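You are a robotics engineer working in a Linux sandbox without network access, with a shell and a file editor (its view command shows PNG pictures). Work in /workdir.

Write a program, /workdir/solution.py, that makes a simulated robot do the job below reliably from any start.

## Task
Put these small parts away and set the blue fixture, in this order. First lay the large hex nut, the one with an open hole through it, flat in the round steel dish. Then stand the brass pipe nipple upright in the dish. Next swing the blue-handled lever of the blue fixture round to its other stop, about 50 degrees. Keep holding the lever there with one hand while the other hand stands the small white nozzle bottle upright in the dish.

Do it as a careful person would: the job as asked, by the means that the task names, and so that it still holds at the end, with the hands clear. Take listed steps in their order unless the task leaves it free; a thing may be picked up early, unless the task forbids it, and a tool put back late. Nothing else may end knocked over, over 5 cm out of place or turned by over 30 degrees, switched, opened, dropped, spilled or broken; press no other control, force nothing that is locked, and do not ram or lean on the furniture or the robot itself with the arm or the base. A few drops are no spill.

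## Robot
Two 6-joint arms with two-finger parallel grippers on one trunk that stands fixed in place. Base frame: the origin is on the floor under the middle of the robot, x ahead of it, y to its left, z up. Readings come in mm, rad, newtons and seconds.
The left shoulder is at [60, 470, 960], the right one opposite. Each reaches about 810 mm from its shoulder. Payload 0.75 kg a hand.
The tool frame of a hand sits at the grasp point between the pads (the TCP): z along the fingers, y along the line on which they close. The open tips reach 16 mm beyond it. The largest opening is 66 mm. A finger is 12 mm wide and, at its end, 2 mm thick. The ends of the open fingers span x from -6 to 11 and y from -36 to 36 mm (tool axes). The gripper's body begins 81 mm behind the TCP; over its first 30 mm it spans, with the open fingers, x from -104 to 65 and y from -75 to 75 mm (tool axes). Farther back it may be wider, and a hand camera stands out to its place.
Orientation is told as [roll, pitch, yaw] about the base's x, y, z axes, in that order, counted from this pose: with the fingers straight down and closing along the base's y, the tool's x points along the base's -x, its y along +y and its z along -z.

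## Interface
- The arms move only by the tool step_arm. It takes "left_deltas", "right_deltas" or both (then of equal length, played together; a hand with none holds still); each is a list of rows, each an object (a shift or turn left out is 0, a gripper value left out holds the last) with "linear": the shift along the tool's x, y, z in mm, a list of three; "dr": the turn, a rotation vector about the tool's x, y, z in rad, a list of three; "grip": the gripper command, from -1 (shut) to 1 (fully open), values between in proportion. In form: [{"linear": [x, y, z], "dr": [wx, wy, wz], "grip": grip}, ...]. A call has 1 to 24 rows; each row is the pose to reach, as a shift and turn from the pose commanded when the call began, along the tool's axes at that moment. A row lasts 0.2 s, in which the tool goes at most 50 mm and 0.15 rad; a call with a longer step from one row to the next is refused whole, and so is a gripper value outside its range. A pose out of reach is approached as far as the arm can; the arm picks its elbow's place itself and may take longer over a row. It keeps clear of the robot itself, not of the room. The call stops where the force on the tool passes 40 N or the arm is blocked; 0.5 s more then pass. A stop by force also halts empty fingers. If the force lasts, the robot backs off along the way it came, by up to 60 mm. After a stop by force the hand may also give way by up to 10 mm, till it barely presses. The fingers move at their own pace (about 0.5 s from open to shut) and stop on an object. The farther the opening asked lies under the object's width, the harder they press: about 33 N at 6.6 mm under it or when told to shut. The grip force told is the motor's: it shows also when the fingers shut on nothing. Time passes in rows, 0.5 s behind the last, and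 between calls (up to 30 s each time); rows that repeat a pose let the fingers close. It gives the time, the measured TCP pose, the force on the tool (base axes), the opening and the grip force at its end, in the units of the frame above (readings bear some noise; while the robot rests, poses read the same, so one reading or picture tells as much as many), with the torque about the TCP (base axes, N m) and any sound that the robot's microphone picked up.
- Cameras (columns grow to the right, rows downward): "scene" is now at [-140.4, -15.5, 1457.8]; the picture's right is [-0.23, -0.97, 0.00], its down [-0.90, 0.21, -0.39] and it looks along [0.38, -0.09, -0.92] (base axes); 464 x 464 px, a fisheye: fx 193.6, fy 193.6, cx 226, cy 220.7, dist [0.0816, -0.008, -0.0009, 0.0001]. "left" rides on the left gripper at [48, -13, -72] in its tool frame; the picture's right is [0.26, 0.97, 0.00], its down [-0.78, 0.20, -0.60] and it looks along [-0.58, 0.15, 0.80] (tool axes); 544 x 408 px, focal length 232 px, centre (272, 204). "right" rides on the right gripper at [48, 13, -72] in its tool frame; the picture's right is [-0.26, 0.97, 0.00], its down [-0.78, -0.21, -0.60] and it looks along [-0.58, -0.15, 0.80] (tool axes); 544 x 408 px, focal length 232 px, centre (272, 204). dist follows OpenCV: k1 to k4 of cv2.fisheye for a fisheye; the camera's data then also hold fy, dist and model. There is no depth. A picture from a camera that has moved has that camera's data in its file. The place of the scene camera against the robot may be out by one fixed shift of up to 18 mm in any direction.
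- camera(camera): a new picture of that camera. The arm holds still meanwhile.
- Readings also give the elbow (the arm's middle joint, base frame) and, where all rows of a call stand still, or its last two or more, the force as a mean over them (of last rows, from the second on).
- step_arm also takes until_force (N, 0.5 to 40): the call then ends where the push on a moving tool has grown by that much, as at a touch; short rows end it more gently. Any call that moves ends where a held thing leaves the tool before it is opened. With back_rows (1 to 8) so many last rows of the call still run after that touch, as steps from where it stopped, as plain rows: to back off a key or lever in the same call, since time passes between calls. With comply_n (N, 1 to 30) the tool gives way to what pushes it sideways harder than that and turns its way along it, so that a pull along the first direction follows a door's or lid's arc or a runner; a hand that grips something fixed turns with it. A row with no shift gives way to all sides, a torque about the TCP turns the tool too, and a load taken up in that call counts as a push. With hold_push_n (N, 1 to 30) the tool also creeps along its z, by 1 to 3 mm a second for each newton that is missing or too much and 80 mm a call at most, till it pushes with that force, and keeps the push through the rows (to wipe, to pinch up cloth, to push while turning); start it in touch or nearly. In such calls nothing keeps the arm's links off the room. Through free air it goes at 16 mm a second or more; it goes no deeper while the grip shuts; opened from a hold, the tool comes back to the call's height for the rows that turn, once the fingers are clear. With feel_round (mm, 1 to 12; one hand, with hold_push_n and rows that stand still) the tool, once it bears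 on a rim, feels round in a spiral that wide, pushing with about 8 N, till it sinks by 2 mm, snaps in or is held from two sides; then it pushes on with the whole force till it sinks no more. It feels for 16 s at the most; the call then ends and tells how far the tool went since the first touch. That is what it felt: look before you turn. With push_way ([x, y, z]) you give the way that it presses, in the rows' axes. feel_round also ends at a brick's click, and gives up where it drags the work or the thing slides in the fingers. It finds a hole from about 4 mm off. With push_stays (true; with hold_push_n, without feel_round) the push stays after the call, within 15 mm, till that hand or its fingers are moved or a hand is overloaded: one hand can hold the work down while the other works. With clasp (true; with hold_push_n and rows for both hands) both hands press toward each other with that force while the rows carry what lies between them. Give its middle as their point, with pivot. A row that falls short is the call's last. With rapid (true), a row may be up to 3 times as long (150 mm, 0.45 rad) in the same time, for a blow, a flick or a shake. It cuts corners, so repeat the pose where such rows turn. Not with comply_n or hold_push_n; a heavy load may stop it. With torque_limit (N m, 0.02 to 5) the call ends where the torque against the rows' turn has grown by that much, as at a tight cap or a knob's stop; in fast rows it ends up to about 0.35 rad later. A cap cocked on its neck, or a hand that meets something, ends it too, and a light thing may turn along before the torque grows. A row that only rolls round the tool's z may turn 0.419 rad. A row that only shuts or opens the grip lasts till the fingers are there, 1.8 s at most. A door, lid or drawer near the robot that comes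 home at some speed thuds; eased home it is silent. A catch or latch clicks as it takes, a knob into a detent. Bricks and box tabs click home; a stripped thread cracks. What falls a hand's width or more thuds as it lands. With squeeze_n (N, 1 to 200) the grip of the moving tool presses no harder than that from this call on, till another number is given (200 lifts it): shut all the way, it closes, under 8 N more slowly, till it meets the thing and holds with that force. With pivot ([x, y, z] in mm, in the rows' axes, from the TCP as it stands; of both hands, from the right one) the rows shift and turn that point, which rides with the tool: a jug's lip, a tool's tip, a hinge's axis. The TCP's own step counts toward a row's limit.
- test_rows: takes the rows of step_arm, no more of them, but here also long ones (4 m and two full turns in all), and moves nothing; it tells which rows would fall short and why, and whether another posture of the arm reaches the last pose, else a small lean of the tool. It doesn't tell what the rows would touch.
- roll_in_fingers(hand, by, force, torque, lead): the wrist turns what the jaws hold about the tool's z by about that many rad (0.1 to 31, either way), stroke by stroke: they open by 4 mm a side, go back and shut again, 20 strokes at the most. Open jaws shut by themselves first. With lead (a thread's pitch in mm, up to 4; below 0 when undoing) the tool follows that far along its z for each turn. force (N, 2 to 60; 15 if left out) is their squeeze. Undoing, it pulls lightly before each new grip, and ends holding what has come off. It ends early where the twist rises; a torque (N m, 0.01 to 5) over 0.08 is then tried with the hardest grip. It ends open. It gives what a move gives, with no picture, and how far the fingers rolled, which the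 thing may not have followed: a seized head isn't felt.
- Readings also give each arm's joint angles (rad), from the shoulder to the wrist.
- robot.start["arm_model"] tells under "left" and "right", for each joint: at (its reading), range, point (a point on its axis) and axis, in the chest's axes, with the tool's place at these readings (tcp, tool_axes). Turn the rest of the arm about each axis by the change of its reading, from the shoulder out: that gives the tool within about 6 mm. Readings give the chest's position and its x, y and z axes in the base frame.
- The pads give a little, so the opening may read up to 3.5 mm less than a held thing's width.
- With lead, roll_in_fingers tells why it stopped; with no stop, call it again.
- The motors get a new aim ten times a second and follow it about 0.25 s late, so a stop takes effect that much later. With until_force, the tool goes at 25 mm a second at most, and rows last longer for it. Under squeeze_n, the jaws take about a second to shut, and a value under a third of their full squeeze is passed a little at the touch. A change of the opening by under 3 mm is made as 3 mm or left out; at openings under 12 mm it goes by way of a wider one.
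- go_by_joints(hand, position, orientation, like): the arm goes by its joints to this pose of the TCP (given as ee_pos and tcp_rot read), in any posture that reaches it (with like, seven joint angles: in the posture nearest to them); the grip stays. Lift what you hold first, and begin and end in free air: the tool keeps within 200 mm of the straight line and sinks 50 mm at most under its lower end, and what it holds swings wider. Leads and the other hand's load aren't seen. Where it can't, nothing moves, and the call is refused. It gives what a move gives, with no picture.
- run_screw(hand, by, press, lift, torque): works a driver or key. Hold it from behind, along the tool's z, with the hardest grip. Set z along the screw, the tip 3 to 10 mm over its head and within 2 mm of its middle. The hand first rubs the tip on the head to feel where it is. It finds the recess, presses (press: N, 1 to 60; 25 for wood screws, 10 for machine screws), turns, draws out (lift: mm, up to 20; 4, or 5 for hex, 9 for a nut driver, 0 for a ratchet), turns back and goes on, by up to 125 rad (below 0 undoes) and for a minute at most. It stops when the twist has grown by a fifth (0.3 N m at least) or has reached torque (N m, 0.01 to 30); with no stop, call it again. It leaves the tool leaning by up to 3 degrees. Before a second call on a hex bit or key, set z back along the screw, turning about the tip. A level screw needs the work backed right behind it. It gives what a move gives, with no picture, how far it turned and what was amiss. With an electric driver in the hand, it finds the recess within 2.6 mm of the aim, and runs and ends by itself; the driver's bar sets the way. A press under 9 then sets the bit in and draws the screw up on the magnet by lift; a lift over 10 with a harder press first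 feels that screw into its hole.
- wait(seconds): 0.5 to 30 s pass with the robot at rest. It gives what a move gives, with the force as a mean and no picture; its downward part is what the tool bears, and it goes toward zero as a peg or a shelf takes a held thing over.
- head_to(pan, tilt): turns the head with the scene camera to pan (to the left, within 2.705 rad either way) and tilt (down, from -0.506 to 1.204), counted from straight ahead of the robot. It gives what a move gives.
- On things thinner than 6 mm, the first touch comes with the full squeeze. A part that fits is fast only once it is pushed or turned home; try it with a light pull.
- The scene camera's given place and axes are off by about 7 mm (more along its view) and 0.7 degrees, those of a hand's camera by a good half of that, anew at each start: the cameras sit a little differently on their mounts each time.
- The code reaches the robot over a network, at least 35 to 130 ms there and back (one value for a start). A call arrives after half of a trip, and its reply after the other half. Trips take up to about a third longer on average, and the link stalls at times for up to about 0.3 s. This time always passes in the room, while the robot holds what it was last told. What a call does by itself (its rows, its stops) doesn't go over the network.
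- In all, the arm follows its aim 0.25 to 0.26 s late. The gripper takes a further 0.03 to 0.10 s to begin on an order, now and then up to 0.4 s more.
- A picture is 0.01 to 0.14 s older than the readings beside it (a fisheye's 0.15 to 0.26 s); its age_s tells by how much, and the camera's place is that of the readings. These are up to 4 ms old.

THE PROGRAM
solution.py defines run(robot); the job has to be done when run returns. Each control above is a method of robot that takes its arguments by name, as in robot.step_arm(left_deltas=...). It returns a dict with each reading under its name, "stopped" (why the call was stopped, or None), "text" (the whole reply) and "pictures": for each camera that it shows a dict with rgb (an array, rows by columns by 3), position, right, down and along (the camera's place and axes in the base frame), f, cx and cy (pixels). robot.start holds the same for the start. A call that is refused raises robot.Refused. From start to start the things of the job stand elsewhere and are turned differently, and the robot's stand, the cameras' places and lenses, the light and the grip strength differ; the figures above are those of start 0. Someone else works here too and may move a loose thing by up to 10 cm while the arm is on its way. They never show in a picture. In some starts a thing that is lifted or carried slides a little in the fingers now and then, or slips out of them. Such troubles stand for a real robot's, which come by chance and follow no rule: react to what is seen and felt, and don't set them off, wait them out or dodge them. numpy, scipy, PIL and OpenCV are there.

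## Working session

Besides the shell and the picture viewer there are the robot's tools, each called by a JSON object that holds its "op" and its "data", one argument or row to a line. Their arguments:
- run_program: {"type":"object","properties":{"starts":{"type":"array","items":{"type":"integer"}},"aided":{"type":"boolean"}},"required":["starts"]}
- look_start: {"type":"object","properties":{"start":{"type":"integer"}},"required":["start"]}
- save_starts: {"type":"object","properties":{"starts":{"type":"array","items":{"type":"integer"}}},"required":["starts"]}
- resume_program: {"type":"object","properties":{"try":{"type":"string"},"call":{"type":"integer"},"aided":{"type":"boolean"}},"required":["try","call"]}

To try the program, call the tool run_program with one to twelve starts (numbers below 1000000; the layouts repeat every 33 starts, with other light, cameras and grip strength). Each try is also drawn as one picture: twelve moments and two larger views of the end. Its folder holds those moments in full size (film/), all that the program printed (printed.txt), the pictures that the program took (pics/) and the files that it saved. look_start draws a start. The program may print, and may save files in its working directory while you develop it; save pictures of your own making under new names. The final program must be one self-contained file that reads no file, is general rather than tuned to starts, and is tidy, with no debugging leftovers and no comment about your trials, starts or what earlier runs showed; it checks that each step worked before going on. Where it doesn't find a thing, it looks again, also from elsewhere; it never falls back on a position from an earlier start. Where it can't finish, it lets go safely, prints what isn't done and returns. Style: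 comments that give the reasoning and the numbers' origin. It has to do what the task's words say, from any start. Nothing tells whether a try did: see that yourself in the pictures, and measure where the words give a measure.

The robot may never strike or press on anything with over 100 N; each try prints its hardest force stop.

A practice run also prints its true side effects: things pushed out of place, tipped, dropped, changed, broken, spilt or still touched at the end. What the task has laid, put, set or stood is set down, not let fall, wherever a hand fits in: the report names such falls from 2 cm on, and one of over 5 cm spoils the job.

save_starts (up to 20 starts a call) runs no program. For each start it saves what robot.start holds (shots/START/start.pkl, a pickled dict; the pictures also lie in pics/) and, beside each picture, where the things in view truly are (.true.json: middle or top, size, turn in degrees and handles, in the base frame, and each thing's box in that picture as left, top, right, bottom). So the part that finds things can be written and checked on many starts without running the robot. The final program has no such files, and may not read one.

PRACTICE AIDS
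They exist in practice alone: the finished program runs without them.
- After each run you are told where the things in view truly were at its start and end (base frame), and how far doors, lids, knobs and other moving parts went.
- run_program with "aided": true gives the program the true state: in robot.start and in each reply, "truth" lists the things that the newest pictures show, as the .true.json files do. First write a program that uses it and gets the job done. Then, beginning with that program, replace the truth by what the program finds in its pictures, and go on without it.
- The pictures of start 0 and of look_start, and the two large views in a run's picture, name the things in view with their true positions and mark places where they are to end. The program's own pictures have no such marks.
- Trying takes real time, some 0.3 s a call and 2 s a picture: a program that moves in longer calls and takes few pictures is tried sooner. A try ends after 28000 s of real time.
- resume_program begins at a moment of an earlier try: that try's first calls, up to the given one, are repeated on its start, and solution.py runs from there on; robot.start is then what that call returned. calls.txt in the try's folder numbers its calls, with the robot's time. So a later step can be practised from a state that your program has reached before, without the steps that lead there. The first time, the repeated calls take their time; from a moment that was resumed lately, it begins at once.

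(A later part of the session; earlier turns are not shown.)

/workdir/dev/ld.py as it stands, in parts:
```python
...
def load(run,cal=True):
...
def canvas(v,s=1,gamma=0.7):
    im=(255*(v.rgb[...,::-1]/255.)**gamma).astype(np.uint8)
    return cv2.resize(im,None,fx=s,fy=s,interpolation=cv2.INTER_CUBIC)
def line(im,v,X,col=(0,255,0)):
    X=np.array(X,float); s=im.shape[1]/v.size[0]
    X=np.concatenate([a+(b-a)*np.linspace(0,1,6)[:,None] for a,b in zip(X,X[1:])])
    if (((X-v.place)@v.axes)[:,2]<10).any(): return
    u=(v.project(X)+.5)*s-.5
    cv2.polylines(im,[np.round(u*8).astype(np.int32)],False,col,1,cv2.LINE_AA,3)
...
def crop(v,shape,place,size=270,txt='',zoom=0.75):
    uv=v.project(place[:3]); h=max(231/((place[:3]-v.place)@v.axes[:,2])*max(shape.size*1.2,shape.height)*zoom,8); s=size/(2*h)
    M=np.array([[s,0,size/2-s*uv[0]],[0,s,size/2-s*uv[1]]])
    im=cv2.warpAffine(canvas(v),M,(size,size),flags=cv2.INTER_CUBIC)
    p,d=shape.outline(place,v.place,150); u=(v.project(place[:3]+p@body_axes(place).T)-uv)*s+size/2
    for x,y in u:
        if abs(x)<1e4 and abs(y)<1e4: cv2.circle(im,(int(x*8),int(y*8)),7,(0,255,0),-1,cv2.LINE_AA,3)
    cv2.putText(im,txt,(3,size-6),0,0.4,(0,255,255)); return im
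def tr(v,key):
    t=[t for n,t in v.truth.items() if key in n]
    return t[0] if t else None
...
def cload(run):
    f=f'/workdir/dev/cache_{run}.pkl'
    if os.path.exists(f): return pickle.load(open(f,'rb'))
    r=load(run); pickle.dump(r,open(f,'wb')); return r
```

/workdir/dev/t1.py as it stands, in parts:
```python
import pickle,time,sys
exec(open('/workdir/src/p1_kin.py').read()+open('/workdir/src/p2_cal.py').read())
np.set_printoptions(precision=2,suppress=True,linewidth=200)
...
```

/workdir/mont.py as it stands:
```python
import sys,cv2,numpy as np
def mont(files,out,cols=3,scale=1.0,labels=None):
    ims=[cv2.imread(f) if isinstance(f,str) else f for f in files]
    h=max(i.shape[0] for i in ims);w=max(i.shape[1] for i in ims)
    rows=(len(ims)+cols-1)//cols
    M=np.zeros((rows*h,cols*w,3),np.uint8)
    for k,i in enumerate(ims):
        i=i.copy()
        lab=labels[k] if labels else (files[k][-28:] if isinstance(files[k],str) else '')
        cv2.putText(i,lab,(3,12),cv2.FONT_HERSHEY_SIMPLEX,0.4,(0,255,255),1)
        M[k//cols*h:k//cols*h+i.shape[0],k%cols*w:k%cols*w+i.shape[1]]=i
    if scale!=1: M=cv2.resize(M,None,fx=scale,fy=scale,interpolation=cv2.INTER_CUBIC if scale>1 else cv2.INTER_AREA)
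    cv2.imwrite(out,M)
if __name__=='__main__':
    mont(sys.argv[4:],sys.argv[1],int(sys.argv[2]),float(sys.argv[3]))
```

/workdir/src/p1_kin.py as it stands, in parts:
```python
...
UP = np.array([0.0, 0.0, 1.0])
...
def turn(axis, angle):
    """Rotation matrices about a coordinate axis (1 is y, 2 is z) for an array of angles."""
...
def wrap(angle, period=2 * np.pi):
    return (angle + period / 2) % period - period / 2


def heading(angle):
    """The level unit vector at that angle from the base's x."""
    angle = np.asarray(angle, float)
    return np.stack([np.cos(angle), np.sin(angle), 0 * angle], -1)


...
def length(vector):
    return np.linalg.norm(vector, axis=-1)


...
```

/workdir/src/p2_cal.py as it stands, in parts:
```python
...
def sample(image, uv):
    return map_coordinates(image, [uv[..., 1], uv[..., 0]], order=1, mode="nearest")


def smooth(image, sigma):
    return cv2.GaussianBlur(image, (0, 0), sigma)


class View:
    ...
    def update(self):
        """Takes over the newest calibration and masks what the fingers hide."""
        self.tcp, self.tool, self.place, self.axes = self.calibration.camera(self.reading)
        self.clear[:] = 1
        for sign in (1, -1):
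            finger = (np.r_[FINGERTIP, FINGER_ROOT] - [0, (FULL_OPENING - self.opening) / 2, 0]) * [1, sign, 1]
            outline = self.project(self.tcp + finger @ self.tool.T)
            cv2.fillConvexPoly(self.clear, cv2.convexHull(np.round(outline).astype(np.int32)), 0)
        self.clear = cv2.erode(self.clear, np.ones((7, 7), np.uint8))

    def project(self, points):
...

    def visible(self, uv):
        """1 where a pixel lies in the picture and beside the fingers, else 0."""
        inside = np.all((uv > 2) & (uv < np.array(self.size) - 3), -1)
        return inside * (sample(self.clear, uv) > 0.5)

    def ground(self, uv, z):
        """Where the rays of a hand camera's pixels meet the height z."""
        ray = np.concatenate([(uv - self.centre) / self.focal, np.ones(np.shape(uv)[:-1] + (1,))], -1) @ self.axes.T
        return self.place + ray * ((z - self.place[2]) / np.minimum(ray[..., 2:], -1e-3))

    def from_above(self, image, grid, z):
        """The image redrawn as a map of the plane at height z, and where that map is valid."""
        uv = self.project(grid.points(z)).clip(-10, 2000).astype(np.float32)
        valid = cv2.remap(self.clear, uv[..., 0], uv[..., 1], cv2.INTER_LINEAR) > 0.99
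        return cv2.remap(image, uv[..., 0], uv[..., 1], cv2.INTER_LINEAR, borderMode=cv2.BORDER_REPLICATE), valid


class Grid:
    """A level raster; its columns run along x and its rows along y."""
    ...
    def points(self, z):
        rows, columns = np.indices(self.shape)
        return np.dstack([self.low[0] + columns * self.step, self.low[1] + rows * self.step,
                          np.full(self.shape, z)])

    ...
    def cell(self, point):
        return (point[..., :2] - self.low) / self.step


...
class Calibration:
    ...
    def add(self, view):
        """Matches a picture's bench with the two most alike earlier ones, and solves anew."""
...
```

View /workdir/v/a.png

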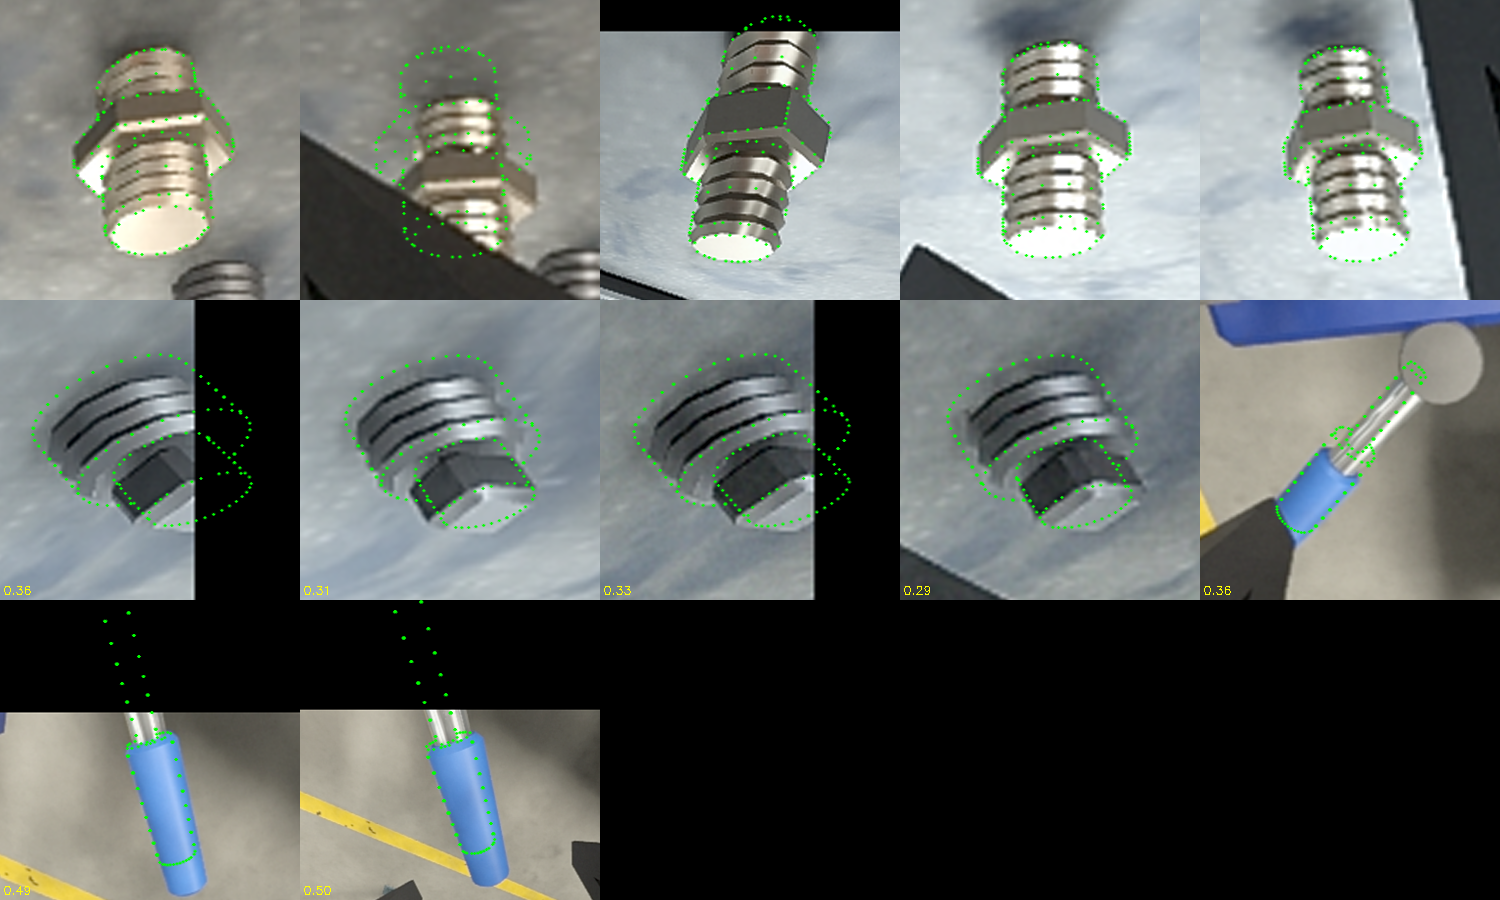

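```bash
cd /workdir; cat > src/p3_find.py <<'E'
# --------------------------------------------------------------------------------------
# Finding things. All that matters here is round or hexagonal about one axis, so one matcher
# serves: it lays a thing's outline over the picture and asks whether edges run along it.
# A thing's place is (x, y, z of its middle, azimuth and lean of its axis, spin about it).
# --------------------------------------------------------------------------------------

SIXTH = np.pi / 3


def body_axes(place):
    return turn(2, place[..., 3]) @ turn(1, place[..., 4]) @ turn(2, place[..., 5])


def unit(vector):
    return vector / (length(vector)[..., None] + 1e-9)


class Shape:
    """A body given by its section: (radius, height) corners, counter-clockwise. The corners
    listed in `flats` belong to a hexagon, and their radius is that of its flats. `tint` weighs
    log red, green and blue so that the thing surely stands out from its surroundings by 1."""

    def __init__(self, name, section, flats=(), tint=None):
        self.name, self.tint, self.hexagonal = name, tint, len(flats) > 0
        section = np.array(section, float)
        self.radius, self.height = section.max(0)
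        wide = section[section[:, 0] > 0.7 * self.radius, 1] - self.height / 2
        self.core = np.linspace(wide.min(), wide.max(), 9)[1:-1, None] * UP  # where its colour is taken
        angles = np.arange(36) * np.pi / 18
        radii = np.outer(section[:, 0], np.ones(36))
        radii[list(flats)] /= np.cos(wrap(angles, SIXTH))
        corners = radii[..., None] * heading(angles) + (section[:, 1, None, None] - self.height / 2) * UP
        around, along = np.roll(corners, -1, 1) - corners, np.roll(corners, -1, 0) - corners
        normals = unit(np.cross(around + np.roll(around, -1, 0), along))
        # Pieces of edge: middle, extent, and the normals of the two faces that meet there.
        pieces = [(corners + around / 2, around, normals, np.roll(normals, 1, 0))]
        pieces += [(corners + along * (k + 0.5) / 8, along / 8, normals, np.roll(normals, 1, 1)) for k in range(8)]
        self.middles, self.extents, self.faces, self.other_faces = (
            np.concatenate([piece[n].reshape(-1, 3) for piece in pieces]) for n in range(4))
        # A fold between two visible faces shows less surely than the rim against the background.
        # A section's corner on a straight wall stands for the line of a thread.
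        bend = np.sum(self.faces * self.other_faces, 1)
        self.folds = np.where(bend < 0.85, 0.7, 0.35 * (bend > 0.999) * (np.arange(len(bend)) < radii.size))
        self.solid = np.zeros((int(2 * self.height) + 8, int(2 * self.radius) + 8), np.uint8)  # two cells a mm
        cv2.fillPoly(self.solid, [np.round(2 * section).astype(np.int32) + [0, 2]], 1)

    def outline(self, place, eye, count):
        """Evenly spread points and directions (body frame) of the edges that show from eye."""
        sight = unit((eye - place[:3]) @ body_axes(place) - self.middles)
        facing, other = np.einsum("ij,ij->i", self.faces, sight), np.einsum("ij,ij->i", self.other_faces, sight)
        weight = np.where(facing * other < 0, 1.0, self.folds * (facing > 0))
        chosen = np.flatnonzero(weight)
        ray = self.middles[chosen, None] + sight[chosen, None] * np.arange(2.5, 90, 1.2)[:, None]
        rows = np.clip(2 * ray[..., 2] + self.height + 2.5, 0, self.solid.shape[0] - 1).astype(int)
        columns = np.clip(2 * np.hypot(ray[..., 0], ray[..., 1]) + 1.5, 0, self.solid.shape[1] - 1).astype(int)
        hidden = self.solid[rows, columns].any(1)
        total = np.cumsum(weight[chosen] * length(np.cross(self.extents[chosen], sight[chosen])) * ~hidden)
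        chosen = chosen[np.searchsorted(total, (np.arange(count) + 0.5) / count * total[-1])]
        return self.middles[chosen], unit(self.extents[chosen])

    def upright(self, floor):
        """The places (x and y left open) that stand for all ways of standing on a floor."""
        spins = np.arange(3) * SIXTH / 3 if self.hexagonal else [0]
        return [np.array([0, 0, floor + self.height / 2, 0, 0, spin]) for spin in spins]

    def lying(self, floor, sweep=2 * np.pi):
        """The same for lying on its side; a thing with like ends needs a sweep of only half a turn."""
        return [np.array([0, 0, floor + self.radius, azimuth, np.pi / 2, 0]) for azimuth in np.arange(0, sweep, np.pi / 10)]


def edge_field(view, blur):
    """Per pixel a complex number: twice the angle of the gradient, and how plain the edge is (0 to 1)."""
    if blur not in view.fields:
        image = smooth(np.log(view.rgb + 10), 0.7 * blur)
        gradient = (cv2.Sobel(image, -1, 1, 0) + 1j * cv2.Sobel(image, -1, 0, 1)) * (blur / 8)
        squared = (gradient ** 2).mean(2)
        real, imaginary, power = (smooth(a, 0.6 * blur) for a in (squared.real, squared.imag, (np.abs(gradient) ** 2).mean(2)))
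        # Measuring against the strongest gradient nearby makes the field peak on the edge itself.
        power = (power + cv2.dilate(power, np.ones((2 * blur + 1,) * 2, np.uint8))) / 2
        # The bench's speckles have gradients of about 0.01 a pixel; three times that counts half.
        view.fields[blur] = ((real + 1j * imaginary) / (power + 0.03 ** 2)).astype(np.complex64)
    return view.fields[blur]


class Template:
    """A shape's outline as a view shows it at one place; it rates places near that one."""

    def __init__(self, shape, view, place, count):
        self.shape, self.view = shape, view
        self.points, directions = shape.outline(place, view.place, count)
        uv, ahead, core = (view.project(place[:3] + p @ body_axes(place).T)
                           for p in (self.points, self.points + directions, shape.core))
        tangent = (ahead - uv) @ [1, 1j] + 1e-9
        self.wanted = -np.conj(tangent) / tangent
        # All directions count alike, or any hatching would pass for a thread.
        self.weights = 1 / np.sum((1 + np.outer(self.wanted, np.conj(self.wanted)).real) ** 2, 1)
        self.weights /= self.weights.sum()
        # Points a little outside the outline, all round, tell the colour of the surroundings.
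        middle = view.project(place[:3])
        rays = heading(np.arange(12) * np.pi / 6)[:, :2]
        outermost = uv[np.argmax(uv @ rays.T, 0)]
        self.halo, self.core = outermost + rays * (2.5 + 3 * view.pixels_per_mm(place)) - middle, core - middle

    def fit(self, places, blur):
        """How well the picture's edges follow the outline, up to 1. What can't be seen counts a little against it."""
        uv = self.view.project(places[:, None, :3] + self.points @ np.swapaxes(body_axes(places), -1, -2))
        seen = self.view.visible(uv) * self.weights
        match = (sample(edge_field(self.view, blur), uv) * self.wanted).real
        return (match * seen).sum(1) / (0.8 * seen.sum(1) + 0.2)

    def stands_out(self, places):
        """0 to 1: how plainly the thing's own colour shows there and not round about."""
        if self.shape.tint is None:
            return np.zeros(len(places))
        tint = self.view.tinted(self.shape.tint)
        middles = self.view.project(places[:, None, :3])
        core, halo = (np.sort(np.where(self.view.visible(middles + o) > 0, sample(tint, middles + o), -99), 1)
                      for o in (self.core, self.halo))
        # The third highest of each: glints inside and a neighbour outside do no harm.
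        return np.clip(core[:, -3] - np.maximum(halo[:, -3], halo[:, -1] - 9), 0, 1) * (halo[:, -3] > -99)

    def rating(self, places, blur):
        """The fit, of which a thing with a colour of its own gets only half without that colour."""
        share = 1.0 if self.shape.tint is None else 0.6 + 0.9 * self.stands_out(places)
        return self.fit(places, blur) * share


def blur_for(shape, view, place):
    """The blur (1, 2 or 4 pixels) at which the thing is some 25 blurs wide."""
    pixels = min(2 * shape.radius, 70) * view.pixels_per_mm(place)
    return int(2 ** np.clip(np.round(np.log2(pixels / 25)), 0, 2))


def refine(shape, views, place, spread):
    """The place nearby that fits the views best, and its rating; spread is how far each number may be off."""
    random = np.random.default_rng(0)
    start, spread = place, np.array(spread, float)
    for stage, shrink in enumerate((1, 0.7, 0.45, 0.3, 0.2, 0.12, 0.07, 0.04)):
        if stage % 2 == 0:
            templates = [Template(shape, view, place, 100) for view in views]
        places = place + shrink * spread * np.r_[np.zeros((1, 6)), random.normal(size=(100, 6))]
        fit = np.mean([t.fit(places, max(blur_for(shape, t.view, place) >> stage // 3, 1)) for t in templates], 0)
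        fit -= 0.01 * np.sum(((places - start) / (spread + 1e-9)) ** 2, 1)
        place = places[np.argsort(-fit)[:3]].mean(0)
    return place, np.mean([t.rating(place[None], 1)[0] for t in templates])


def search(shape, view, rests, allowed):
    """(rating, place) of the best matches in a picture, best first. `rests` are the ways in
    which the thing may rest, and `allowed` tells for points whether it may be there."""
    rough = []
    for rest, corner in itertools.product(rests, itertools.product(range(0, view.size[0], 48), range(0, view.size[1], 48))):
        # Within a tile the thing looks much the same, so one template is slid over it.
        blur = blur_for(shape, view, view.ground(np.add(corner, 24.0), rest[2]))
        uv = np.add(corner, np.mgrid[0:48:2 * blur, 0:48:2 * blur].reshape(2, -1).T)
        middles = view.ground(uv, rest[2])
        pixels = 2 * shape.radius * view.pixels_per_mm(middles)
        middles = middles[allowed(middles) & (pixels > 12) & (pixels < 500) & (view.visible(uv) > 0)]
        if len(middles):
            places = np.c_[middles, np.tile(rest[3:], (len(middles), 1))]
            rating = Template(shape, view, places.mean(0), 48).rating(places, blur)
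            rough.append((rating.max(), places[rating.argmax()], 2 * blur / view.pixels_per_mm(middles[0])))
    found = []
    for _, place, stride in sorted(rough, key=lambda entry: -entry[0])[:8]:
        turning = [0.12, 0, 0] if place[4] else [0, 0, 0.2 * shape.hexagonal]
        place, rating = refine(shape, [view], place, [stride, stride, 1.5, *turning])
        found.append((rating, place))
    return sorted(found, key=lambda entry: -entry[0])


# Sizes as measured in close pictures of the parts.
NUT = Shape("nut", [(8.5, 0), (16, 0), (16, 17), (8.5, 17)], flats=(1, 2))
NIPPLE = Shape("nipple", [(0, 0), (8.5, 0), (10, 2), (10, 4.5), (10, 9), (10, 13.5), (10, 18.5), (13.5, 18.5), (13.5, 27.5),
                          (10, 27.5), (10, 32.5), (10, 37), (10, 41.5), (10, 44), (8.5, 46), (0, 46)],
               flats=(7, 8), tint=(6, 0, -6))
BOTTLE = Shape("bottle", [(0, 0), (14, 0), (14, 40), (5, 50), (2.3, 75), (0, 75)], tint=(3, 0, 0))
DISH = Shape("dish", [(0, 0), (60, 0), (84.5, 42), (83.5, 42), (58, 4), (0, 4)])
PLUG = Shape("plug", [(0, 0), (11, 0), (11, 4), (11, 8), (11, 12), (11, 16), (8, 16), (8, 28), (0, 28)])
LEVER = Shape("lever", [(0, 0), (9, 0), (9, 55), (14.5, 55), (14.5, 140), (0, 140)], tint=(-2, 0, 2))
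E
python3 - <<'E'
s=open('/workdir/src/p2_cal.py').read()
s=s.replace('''    def visible(self, uv):
        """1 where a pixel lies in the picture and beside the fingers, else 0."""
        inside = np.all((uv > 2) & (uv < np.array(self.size) - 3), -1)
        return inside * (sample(self.clear, uv) > 0.5)
''','''    def pixels_per_mm(self, points):
        return self.focal / length(points[..., :3] - self.place)

    def visible(self, uv):
        """1 where a pixel lies in the picture and beside the fingers, else 0."""
        return sample(self.clear, uv) > 0.5

    def tinted(self, weights):
        """A weighted sum of the logs of red, green and blue."""
        if weights not in self.fields:
            self.fields[weights] = smooth(np.log(self.rgb + 10) @ np.float32(weights), 0.8)
        return self.fields[weights]
''')
s=s.replace("self.clear = cv2.erode(self.clear, np.ones((7, 7), np.uint8))","self.clear = cv2.erode(self.clear, np.ones((7, 7), np.uint8), borderValue=0)")
s=s.replace('''    return map_coordinates(image, [uv[..., 1], uv[..., 0]], order=1, mode="nearest")
''','''    """An image's values at pixel positions (any array of column, row); outside, those of its border."""
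    if np.iscomplexobj(image):
        return sample(image.view(np.float32).reshape(*image.shape, 2), uv).view(np.complex64)[..., 0]
    flat = np.clip(uv, -1, 2000).astype(np.float32).reshape(-1, 1, 2)
    # OpenCV's remap takes fewer than 2 ** 15 rows at a time.
    values = [cv2.remap(image, flat[k:k + 30000], None, cv2.INTER_LINEAR, borderMode=cv2.BORDER_REPLICATE)
              for k in range(0, len(flat), 30000)]
    return np.concatenate(values).reshape(np.shape(uv)[:-1] + image.shape[2:])
''')
s=s.replace('''        uv = self.project(grid.points(z)).clip(-10, 2000).astype(np.float32)
        valid = cv2.remap(self.clear, uv[..., 0], uv[..., 1], cv2.INTER_LINEAR) > 0.99
        return cv2.remap(image, uv[..., 0], uv[..., 1], cv2.INTER_LINEAR, borderMode=cv2.BORDER_REPLICATE), valid
''','''        uv = self.project(grid.points(z))
        return sample(image, uv), self.visible(uv)
''')
open('/workdir/src/p2_cal.py','w').write(s)
E
rm dev/cache_*; cat > dev/b9.py <<'E'
exec(open('/workdir/dev/ld.py').read())
D={r:cload(r) for r in ('004_start0','004_start11','004_start22','005_start12','005_start1','005_start18')}
allowed=lambda p:(p[:,0]>270)&(p[:,0]<900)&(p[:,1]>-250)&(p[:,1]<700)
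for shape,floor in ((NUT,0),(NIPPLE,0),(DISH,0),(BOTTLE,85),(PLUG,0)):
    if shape.name not in sys.argv: continue
    TP=[];FP=[];miss=0; t0=time.time(); n=0
    for run,(C,V,T) in D.items():
        for k,v in enumerate(V['left']):
            if len(V['left'])>10 and k%3: continue
            t=tr(v,shape.name) or [t for nn,t in T.items() if shape.name in nn]
            if shape is PLUG: c=np.array([654,441+T['hammer']['centre'][1]-30,894.])
            else: c=np.array((t if isinstance(t,dict) else t[0])['centre'])
            n+=1
            cand=search(shape,v,shape.upright(C['left'].bench+floor),allowed)
            got=False; gotf=0
            for r,(f,p) in enumerate(cand):
                tp=Template(shape,v,p,100); rec=(f,tp.stands_out(p[None])[0],length(p[:3]-v.place),r,0,v,p,run[9:]+'/%d'%k)
                if length(p[:2]-c[:2])<28:
                    if not got: TP.append(rec)
                    got=True
                elif not (shape is DISH and length(p[:2]-c[:2])<60) and not gotf: FP.append(rec); gotf=1
            if not got and v.visible(v.project(c)) and length(c-v.place)<38*shape.radius: miss+=1; print('miss',run,k,int(length(c-v.place)))
    print(shape.name,'miss',miss,'time/view %.2f'%((time.time()-t0)/n))
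    TP.sort(key=lambda a:a[0]); FP.sort(key=lambda a:-a[0])
    f=lambda L:' | '.join('%.2f %.1f d%d r%d'%a[:4] for a in L)
    print(' T',len(TP),f(TP)); print(' F',f(FP[:12]))
    mont([crop(a[5],shape,a[6],200,'%.2f %.2f '%a[:2]+a[7]) for a in (TP*8)[:4]+FP[:4]],f'v/{shape.name}.png',8)
E
python3 -c "
exec(open('/workdir/dev/ld.py').read())
for r in ('004_start0','004_start11','004_start22','005_start12','005_start1','005_start18'): print(cload(r)[0]['left'].bench)"
(python3 dev/b9.py nut dish bottle > v/o1.txt &  python3 dev/b9.py nipple plug > v/o2.txt; wait); cat v/o1.txt v/o2.txt; python3 mont.py v/a.png 1 1 v/nut.png v/nipple.png v/dish.png v/bottle.png v/plug.png
```

```text
879.5706975877737
878.6155141813193
881.6358094809376
878.7281323207974
881.1694280538804
879.899503669257
nut miss 0 time/view 0.48
 T 26 0.31 0.0 d580 r3 | 0.37 0.0 d545 r0 | 0.38 0.0 d598 r0 | 0.44 0.0 d452 r0 | 0.46 0.0 d447 r0 | 0.48 0.0 d472 r0 | 0.50 0.0 d485 r0 | 0.54 0.0 d414 r0 | 0.56 0.0 d355 r0 | 0.58 0.0 d494 r0 | 0.59 0.0 d427 r0 | 0.63 0.0 d331 r0 | 0.63 0.0 d252 r0 | 0.65 0.0 d267 r0 | 0.65 0.0 d341 r0 | 0.66 0.0 d444 r0 | 0.66 0.0 d306 r0 | 0.66 0.0 d247 r0 | 0.66 0.0 d186 r0 | 0.67 0.0 d219 r0 | 0.68 0.0 d264 r0 | 0.69 0.0 d299 r0 | 0.69 0.0 d249 r0 | 0.70 0.0 d303 r0 | 0.72 0.0 d313 r0 | 0.73 0.0 d163 r0
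 F 0.41 0.0 d554 r0 | 0.40 0.0 d347 r0 | 0.39 0.0 d347 r0 | 0.36 0.0 d614 r3 | 0.36 0.0 d507 r0 | 0.35 0.0 d464 r3 | 0.35 0.0 d564 r3 | 0.34 0.0 d354 r0 | 0.34 0.0 d508 r0 | 0.33 0.0 d533 r0 | 0.33 0.0 d191 r0 | 0.32 0.0 d329 r3
miss 004_start22 21 288
nipple miss 1 time/view 0.81
 T 16 0.26 1.0 d523 r0 | 0.29 0.9 d265 r1 | 0.30 1.0 d211 r2 | 0.35 1.0 d495 r0 | 0.35 1.0 d403 r0 | 0.35 0.8 d149 r0 | 0.39 1.0 d395 r0 | 0.40 1.0 d482 r0 | 0.42 1.0 d411 r0 | 0.43 1.0 d95 r0 | 0.47 1.0 d391 r0 | 0.48 1.0 d371 r0 | 0.56 1.0 d350 r0 | 0.66 1.0 d113 r0 | 0.68 1.0 d233 r0 | 0.68 1.0 d207 r0
 F 0.38 1.0 d201 r3 | 0.36 1.0 d428 r0 | 0.35 1.0 d332 r0 | 0.35 1.0 d422 r0 | 0.34 1.0 d433 r0 | 0.34 1.0 d373 r0 | 0.33 1.0 d272 r0 | 0.33 1.0 d305 r0 | 0.33 0.9 d324 r0 | 0.32 1.0 d283 r0 | 0.32 1.0 d282 r0 | 0.32 1.0 d335 r0Traceback (most recent call last):
  File "/workdir/dev/b9.py", line 27, in <module>
    mont([crop(a[5],shape,a[6],200,'%.2f %.2f '%a[:2]+a[7]) for a in (TP*8)[:4]+FP[:4]],f'v/{shape.name}.png',8)
          ~~~~^^^^^^^^^^^^^^^^^^^^^^^^^^^^^^^^^^^^^^^^^^^^^
  File "<string>", line 49, in crop
AttributeError: 'Shape' object has no attribute 'size'
Traceback (most recent call last):
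  File "/workdir/dev/b9.py", line 27, in <module>
    mont([crop(a[5],shape,a[6],200,'%.2f %.2f '%a[:2]+a[7]) for a in (TP*8)[:4]+FP[:4]],f'v/{shape.name}.png',8)
          ~~~~^^^^^^^^^^^^^^^^^^^^^^^^^^^^^^^^^^^^^^^^^^^^^
  File "<string>", line 49, in crop
AttributeError: 'Shape' object has no attribute 'size'
[ WARN:0@0.050] global loadsave.cpp:275 findDecoder imread_('v/bottle.png'): can't open/read file: check file path/integrity
Traceback (most recent call last):
  File "/workdir/mont.py", line 15, in <module>
    mont(sys.argv[4:],sys.argv[1],int(sys.argv[2]),float(sys.argv[3]))
    ~~~~^^^^^^^^^^^^^^^^^^^^^^^^^^^^^^^^^^^^^^^^^^^^^^^^^^^^^^^^^^^^^^
  File "/workdir/mont.py", line 4, in mont
    h=max(i.shape[0] for i in ims);w=max(i.shape[1] for i in ims)
  File "/workdir/mont.py", line 4, in <genexpr>
    h=max(i.shape[0] for i in ims);w=max(i.shape[1] for i in ims)
          ^^^^^^^
AttributeError: 'NoneType' object has no attribute 'shape'
```

```bash
cd /workdir; sed -i 's/shape.size\*1.2/shape.radius*2.4/' dev/ld.py; (python3 dev/b9.py nut dish bottle > v/o1.txt &  python3 dev/b9.py nipple plug > v/o2.txt; wait); tail -n +4 v/o1.txt; tail -n +5 v/o2.txt; python3 mont.py v/a.png 1 1 v/nut.png v/nipple.png v/dish.png v/bottle.png v/plug.png
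```

```text
dish miss 0 time/view 0.22
 T 18 0.17 0.0 d237 r6 | 0.32 0.0 d281 r0 | 0.55 0.0 d385 r0 | 0.57 0.0 d254 r0 | 0.60 0.0 d391 r0 | 0.61 0.0 d250 r0 | 0.62 0.0 d372 r0 | 0.62 0.0 d182 r0 | 0.63 0.0 d338 r0 | 0.64 0.0 d196 r0 | 0.66 0.0 d165 r0 | 0.67 0.0 d367 r0 | 0.67 0.0 d185 r0 | 0.67 0.0 d251 r0 | 0.73 0.0 d268 r0 | 0.74 0.0 d282 r0 | 0.75 0.0 d301 r0 | 0.76 0.0 d310 r0
 F 0.48 0.0 d246 r0 | 0.36 0.0 d485 r0 | 0.36 0.0 d412 r0 | 0.36 0.0 d419 r0 | 0.35 0.0 d398 r2 | 0.35 0.0 d435 r1 | 0.34 0.0 d285 r0 | 0.34 0.0 d380 r0 | 0.33 0.0 d354 r4 | 0.33 0.0 d333 r0 | 0.33 0.0 d519 r1 | 0.32 0.0 d779 r2
miss 004_start0 9 448
bottle miss 1 time/view 0.23
 T 3 0.99 1.0 d217 r0 | 1.06 1.0 d224 r0 | 1.10 1.0 d206 r0
 F 0.59 1.0 d159 r0 | 0.57 1.0 d292 r0 | 0.52 1.0 d248 r0 | 0.50 1.0 d259 r0 | 0.46 1.0 d231 r0 | 0.46 1.0 d244 r0 | 0.43 1.0 d319 r0 | 0.42 1.0 d328 r0 | 0.42 0.8 d160 r0 | 0.41 1.0 d240 r0 | 0.41 1.0 d293 r0 | 0.41 1.0 d336 r1
miss 005_start12 3 373
plug miss 1 time/view 0.26
 T 7 0.23 0.0 d398 r2 | 0.24 0.0 d215 r1 | 0.29 0.0 d399 r2 | 0.33 0.0 d229 r1 | 0.33 0.0 d375 r0 | 0.37 0.0 d348 r0 | 0.37 0.0 d219 r0
 F 0.39 0.0 d278 r0 | 0.39 0.0 d239 r0 | 0.35 0.0 d244 r0 | 0.34 0.0 d379 r0 | 0.34 0.0 d207 r1 | 0.34 0.0 d244 r0 | 0.34 0.0 d253 r0 | 0.33 0.0 d375 r0 | 0.33 0.0 d237 r0 | 0.32 0.0 d425 r0 | 0.32 0.0 d347 r0 | 0.31 0.0 d324 r0
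```

View /workdir/v/a.png

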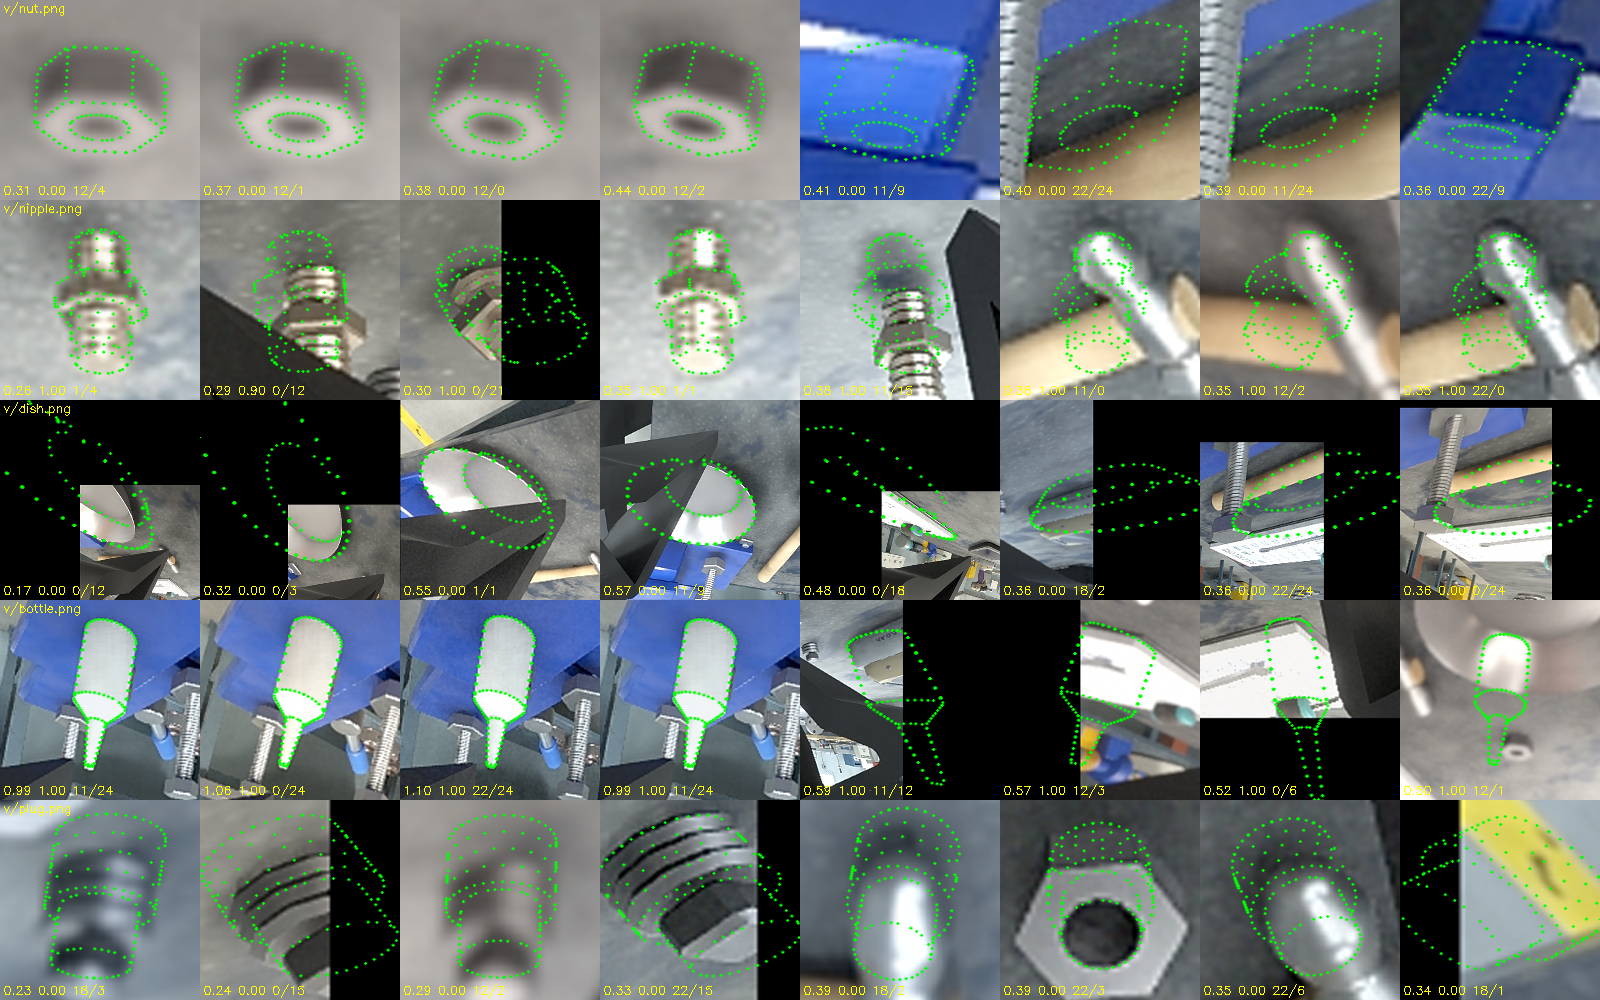

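```bash
cd /workdir; cat > dev/c1.py <<'E'
exec(open('/workdir/dev/ld.py').read())
D={r:cload(r) for r in ('004_start0','004_start11','004_start22','005_start12','005_start1','005_start18')}
G=Grid((260,-100),(920,700),2.0)
ims=[]
for run,(C,V,T) in D.items():
    best=np.full(G.shape,9.,np.float32); b=C['left'].bench
    for v in V['left'][:14:2] if len(V['left'])>6 else V['left']:
        im=smooth(v.log,0.8)
        top,valid=v.from_above(im,G,b+6)
        valid&=length(G.points(0)[...,:2]-v.place[:2])<2.6*(v.place[2]-b)
        top=smooth(top,1.0)
        k=np.ones((9,9),np.uint8)
        rng=cv2.dilate(np.where(valid,top,-9).astype(np.float32),k)-cv2.erode(np.where(valid,top,19).astype(np.float32),k)
        ok=cv2.erode(valid.astype(np.uint8),k)>0
        best=np.where(ok,np.minimum(best,rng),best)
    im=cv2.applyColorMap((np.clip(best/1.0,0,1)*255).astype(np.uint8),cv2.COLORMAP_JET); im[best>8]=0
    dy=T['hammer']['centre'][1]-30
    for n,c in [(n,t['centre']) for n,t in V['left'][0].truth.items()]+[('plug',[654,441+dy,0])]:
        u=G.cell(np.array(c,float)); cv2.putText(im,n.split()[-1][:4],(int(u[0])+8,int(u[1])),0,0.35,(255,255,255))
    ims.append(cv2.resize(im,None,fx=1.5,fy=1.5))
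mont(ims,'v/a.png',3)
E
python3 dev/c1.py; cat > dev/lay.py <<'E'
import json,glob,pickle,numpy as np
def layouts():
    out=[]
    for s in range(33):
        th={}
        for f in glob.glob(f'/workdir/shots/{s}/pics/*.true.json'):
            for t in json.load(open(f))['things']: th[t['name'].split()[-1]]=t
        out.append(th)
    return out
if __name__=='__main__':
    for s,th in enumerate(layouts()):
        o=np.array(th['bottle']['centre'][:2])-[340,-150]; plug=np.array([654,441])+o; dr=np.array([604,551])+o
        g=lambda n:np.array(th[n]['centre'][:2]) if n in th else np.array([np.nan]*2)
        d=lambda a,b:np.linalg.norm(a-b).round()
        print(s,o,'dish',g('dish'),'nut',g('nut'),'nip',g('nipple'),'plug-nut/nip',d(plug,g('nut')),d(plug,g('nipple')),'nut-nip',d(g('nut'),g('nipple')),'drv',d(dr,g('nut')),d(dr,g('nipple')),'dish-',d(g('dish'),g('nut')),d(g('dish'),g('nipple')))
E
python3 dev/lay.py
```

```text
0 [0. 0.] dish [374. 110.] nut [629. 281.] nip [576. 388.] plug-nut/nip 162.0 94.0 nut-nip 119.0 drv 271.0 165.0 dish- 307.0 344.0
1 [  0. -50.] dish [361.  27.] nut [559. 392.] nip [666. 267.] plug-nut/nip 95.0 125.0 nut-nip 165.0 drv 118.0 242.0 dish- 415.0 388.0
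2 [ 0. 50.] dish [385. 279.] nut [682. 413.] nip [550. 393.] plug-nut/nip 83.0 143.0 nut-nip 134.0 drv 204.0 215.0 dish- 326.0 201.0
3 [  0. -50.] dish [361. 181.] nut [668. 322.] nip [667. 262.] plug-nut/nip 70.0 130.0 nut-nip 60.0 drv 190.0 247.0 dish- 338.0 317.0
4 [  0. 100.] dish [391. 417.] nut [539. 354.] nip [676. 434.] plug-nut/nip 220.0 109.0 nut-nip 159.0 drv 304.0 229.0 dish- 161.0 286.0
5 [ 0. 50.] dish [369. 350.] nut [521. 286.] nip [nan nan] plug-nut/nip 244.0 nan nut-nip nan drv 326.0 nan dish- 165.0 nan
6 [ 0. 50.] dish [406. 365.] nut [nan nan] nip [747. 334.] plug-nut/nip nan 182.0 nut-nip nan drv nan 303.0 dish- nan 342.0
7 [  0. -50.] dish [359.  91.] nut [525. 343.] nip [726. 346.] plug-nut/nip 138.0 85.0 nut-nip 201.0 drv 177.0 197.0 dish- 302.0 447.0
8 [  0. -50.] dish [351. 220.] nut [508. 270.] nip [750. 387.] plug-nut/nip 190.0 96.0 nut-nip 269.0 drv 250.0 185.0 dish- 165.0 433.0
9 [ 0. 50.] dish [377. 272.] nut [640. 375.] nip [558. 461.] plug-nut/nip 117.0 101.0 nut-nip 119.0 drv 229.0 147.0 dish- 282.0 262.0
10 [ 0. 50.] dish [365. 242.] nut [515. 305.] nip [574. 461.] plug-nut/nip 232.0 85.0 nut-nip 167.0 drv 309.0 143.0 dish- 163.0 303.0
11 [0. 0.] dish [365. 101.] nut [563. 384.] nip [741. 315.] plug-nut/nip 107.0 153.0 nut-nip 191.0 drv 172.0 273.0 dish- 345.0 433.0
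12 [  0. -50.] dish [473. 253.] nut [706. 205.] nip [774. 453.] plug-nut/nip 193.0 135.0 nut-nip 257.0 drv 313.0 177.0 dish- 238.0 361.0
13 [  0. 100.] dish [377. 177.] nut [543. 348.] nip [797. 445.] plug-nut/nip 223.0 172.0 nut-nip 272.0 drv 309.0 282.0 dish- 238.0 498.0
14 [ 0. 50.] dish [360. 310.] nut [540. 458.] nip [708. 492.] plug-nut/nip 119.0 54.0 nut-nip 171.0 drv 157.0 151.0 dish- 233.0 393.0
15 [  0. -50.] dish [441. 264.] nut [604. 381.] nip [nan nan] plug-nut/nip 51.0 nan nut-nip nan drv 120.0 nan dish- 201.0 nan
16 [  0. -50.] dish [456. 269.] nut [657. 206.] nip [733. 391.] plug-nut/nip 185.0 79.0 nut-nip 200.0 drv 300.0 170.0 dish- 211.0 303.0
17 [ 0. 50.] dish [419. 373.] nut [nan nan] nip [809. 433.] plug-nut/nip nan 165.0 nut-nip nan drv nan 265.0 dish- nan 395.0
18 [  0. 100.] dish [370. 336.] nut [605. 490.] nip [749. 574.] plug-nut/nip 71.0 101.0 nut-nip 167.0 drv 161.0 164.0 dish- 281.0 448.0
19 [0. 0.] dish [368. 111.] nut [725. 334.] nip [712. 400.] plug-nut/nip 128.0 71.0 nut-nip 67.0 drv 248.0 186.0 dish- 421.0 449.0
20 [  0. 100.] dish [370. 396.] nut [697. 437.] nip [624. 455.] plug-nut/nip 113.0 91.0 nut-nip 75.0 drv 233.0 197.0 dish- 330.0 261.0
21 [ 0. 50.] dish [366. 215.] nut [506. 461.] nip [739. 357.] plug-nut/nip 151.0 159.0 nut-nip 255.0 drv 171.0 279.0 dish- 283.0 399.0
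22 [ 0. 50.] dish [385. 311.] nut [553. 343.] nip [718. 357.] plug-nut/nip 179.0 148.0 nut-nip 166.0 drv 263.0 269.0 dish- 171.0 336.0
23 [50. 50.] dish [455. 208.] nut [620. 423.] nip [691. 347.] plug-nut/nip 108.0 145.0 nut-nip 104.0 drv 181.0 257.0 dish- 271.0 274.0
24 [0. 0.] dish [366. 139.] nut [636. 318.] nip [539. 400.] plug-nut/nip 124.0 122.0 nut-nip 127.0 drv 235.0 164.0 dish- 324.0 313.0
25 [ 0. 50.] dish [362. 170.] nut [nan nan] nip [nan nan] plug-nut/nip nan nan nut-nip nan drv nan nan dish- nan nan
26 [0. 0.] dish [373. 253.] nut [619. 300.] nip [547. 377.] plug-nut/nip 145.0 125.0 nut-nip 105.0 drv 251.0 183.0 dish- 250.0 214.0
27 [  0. 100.] dish [373. 206.] nut [610. 473.] nip [711. 512.] plug-nut/nip 81.0 64.0 nut-nip 108.0 drv 178.0 175.0 dish- 357.0 456.0
28 [  0. -50.] dish [375. 116.] nut [647. 339.] nip [750. 402.] plug-nut/nip 52.0 97.0 nut-nip 121.0 drv 168.0 176.0 dish- 352.0 472.0
29 [  0. 100.] dish [354. 263.] nut [564. 405.] nip [631. 393.] plug-nut/nip 163.0 150.0 nut-nip 68.0 drv 249.0 259.0 dish- 254.0 306.0
30 [ 0. 50.] dish [461. 371.] nut [654. 360.] nip [754. 431.] plug-nut/nip 131.0 117.0 nut-nip 123.0 drv 246.0 227.0 dish- 193.0 299.0
31 [0. 0.] dish [371. 206.] nut [475. 366.] nip [819. 389.] plug-nut/nip 194.0 173.0 nut-nip 345.0 drv 226.0 269.0 dish- 191.0 484.0
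32 [  0. 100.] dish [367. 210.] nut [631. 465.] nip [551. 420.] plug-nut/nip 79.0 159.0 nut-nip 92.0 drv 188.0 237.0 dish- 367.0 279.0
```

View /workdir/v/a.png

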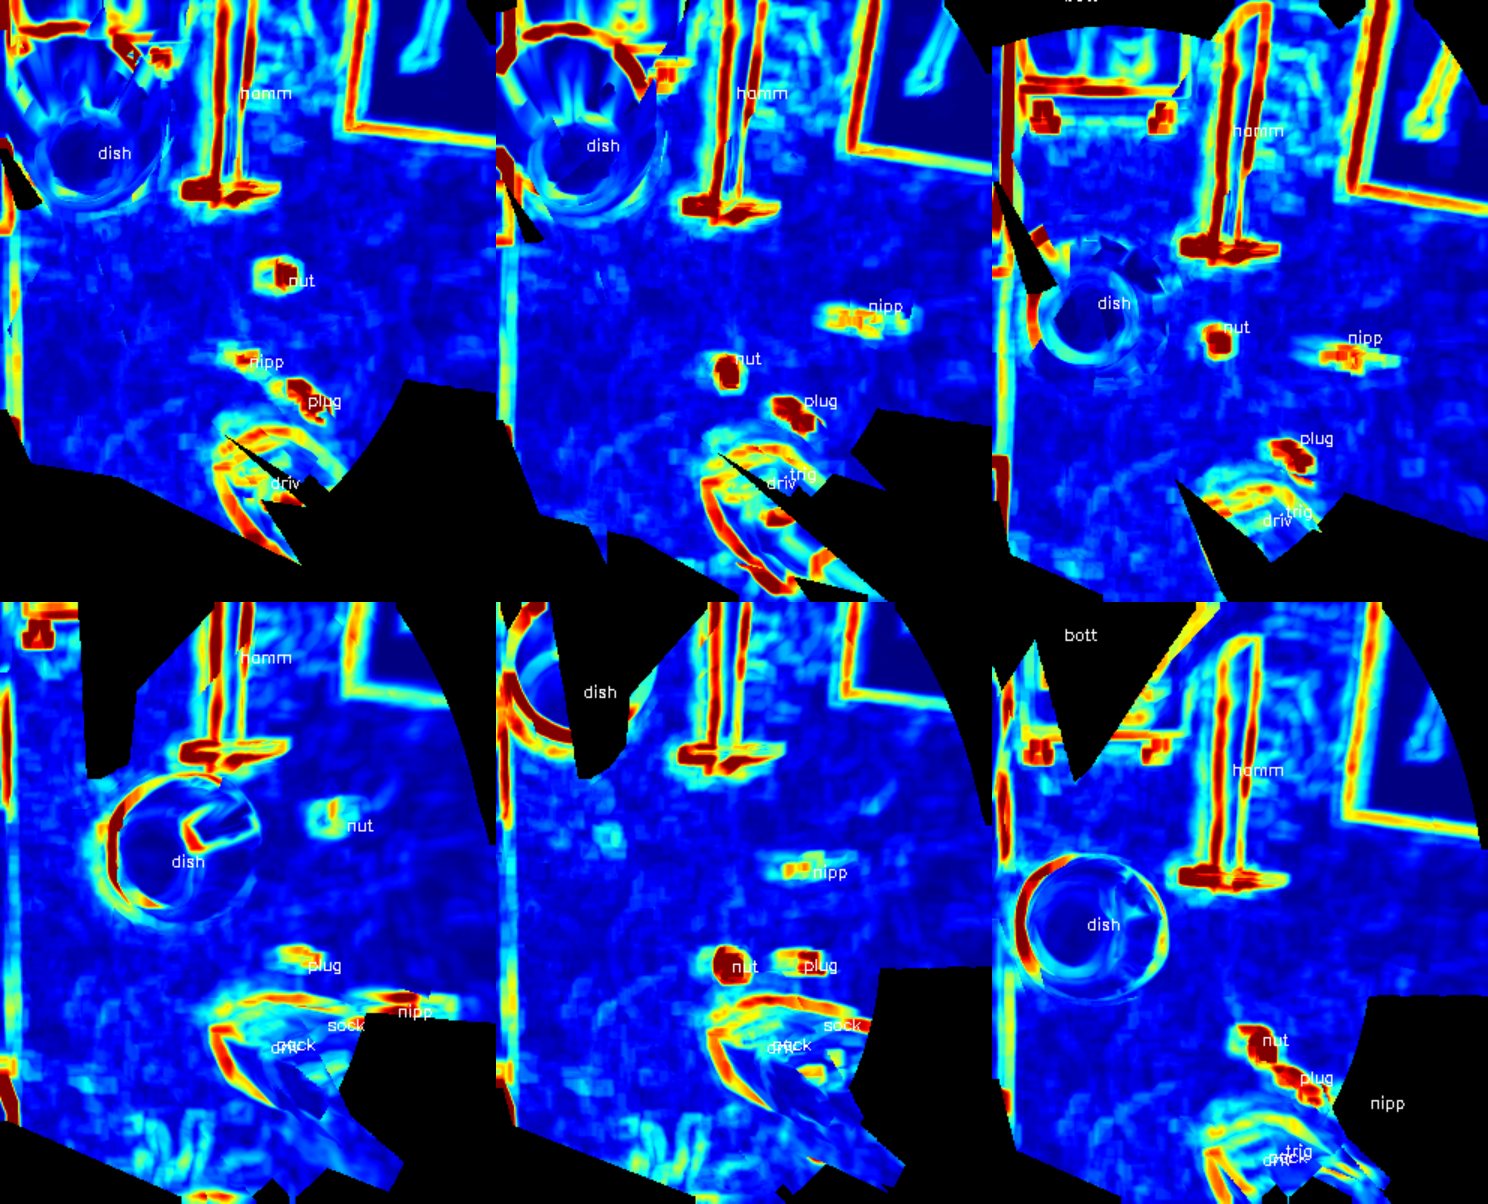

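```bash
cd /workdir; cat > dev/c2.py <<'E'
exec(open('/workdir/dev/ld.py').read())
D={r:cload(r) for r in ('004_start0','005_start12','005_start1','005_start18','004_start22')}
ims=[]
for run,(C,V,T) in D.items():
    if run=='004_start0':
        for n,t in T.items():
            if 'driver' in n: print(t)
    dy=T['hammer']['centre'][1]-30; c=np.array([604,551+dy,1010.])
    L=[(length(c-v.place),i,v) for i,v in enumerate(V['left']) if v.visible(v.project(c))]
    L.sort(key=lambda a:a[0]); print(run,[(int(d),i) for d,i,v in L])
    for d,i,v in L[:2]:
        im=canvas(v); line(im,v,[[604,551+dy,880],[604,551+dy,1139]]); line(im,v,[np.array([690,516+dy,1105.]),np.array([690,516+dy,1105.])-180*heading(-.384)],(0,0,255)); ims.append(im)
mont(ims[:9],'v/a.png',3)
E
python3 dev/c2.py
```

```text
{'name': 'impact driver', 'centre': [604.0, 551.0, 1031.0], 'size': [132.0, 72.0, 217.0], 'yaw': -22.0, 'tilt': 180, 'foot_top_z': [922.0, 1139.0]}
{'name': 'stubby screwdriver', 'centre': [920.0, 30.0, 912.0], 'size': [95.0, 36.0, 33.0], 'yaw': 100.0, 'tilt': 0, 'foot_top_z': [896.0, 929.0], 'handles': [[925.0, 4.0, 912.0]]}
{'name': 'impact driver battery catch', 'centre': [672.0, 523.0, 904.0], 'handles': [[676.0, 522.0, 910.0]], 'moves': 'turns', 'axis': [-0.37, -0.93, 0.0], 'pivot': [670.0, 524.0, 892.0], 'now': -0.0, 'shut_open': [0.0, 12.0]}
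004_start0 []
005_start12 []
005_start1 []
005_start18 []
004_start22 [(493, 7)]
```

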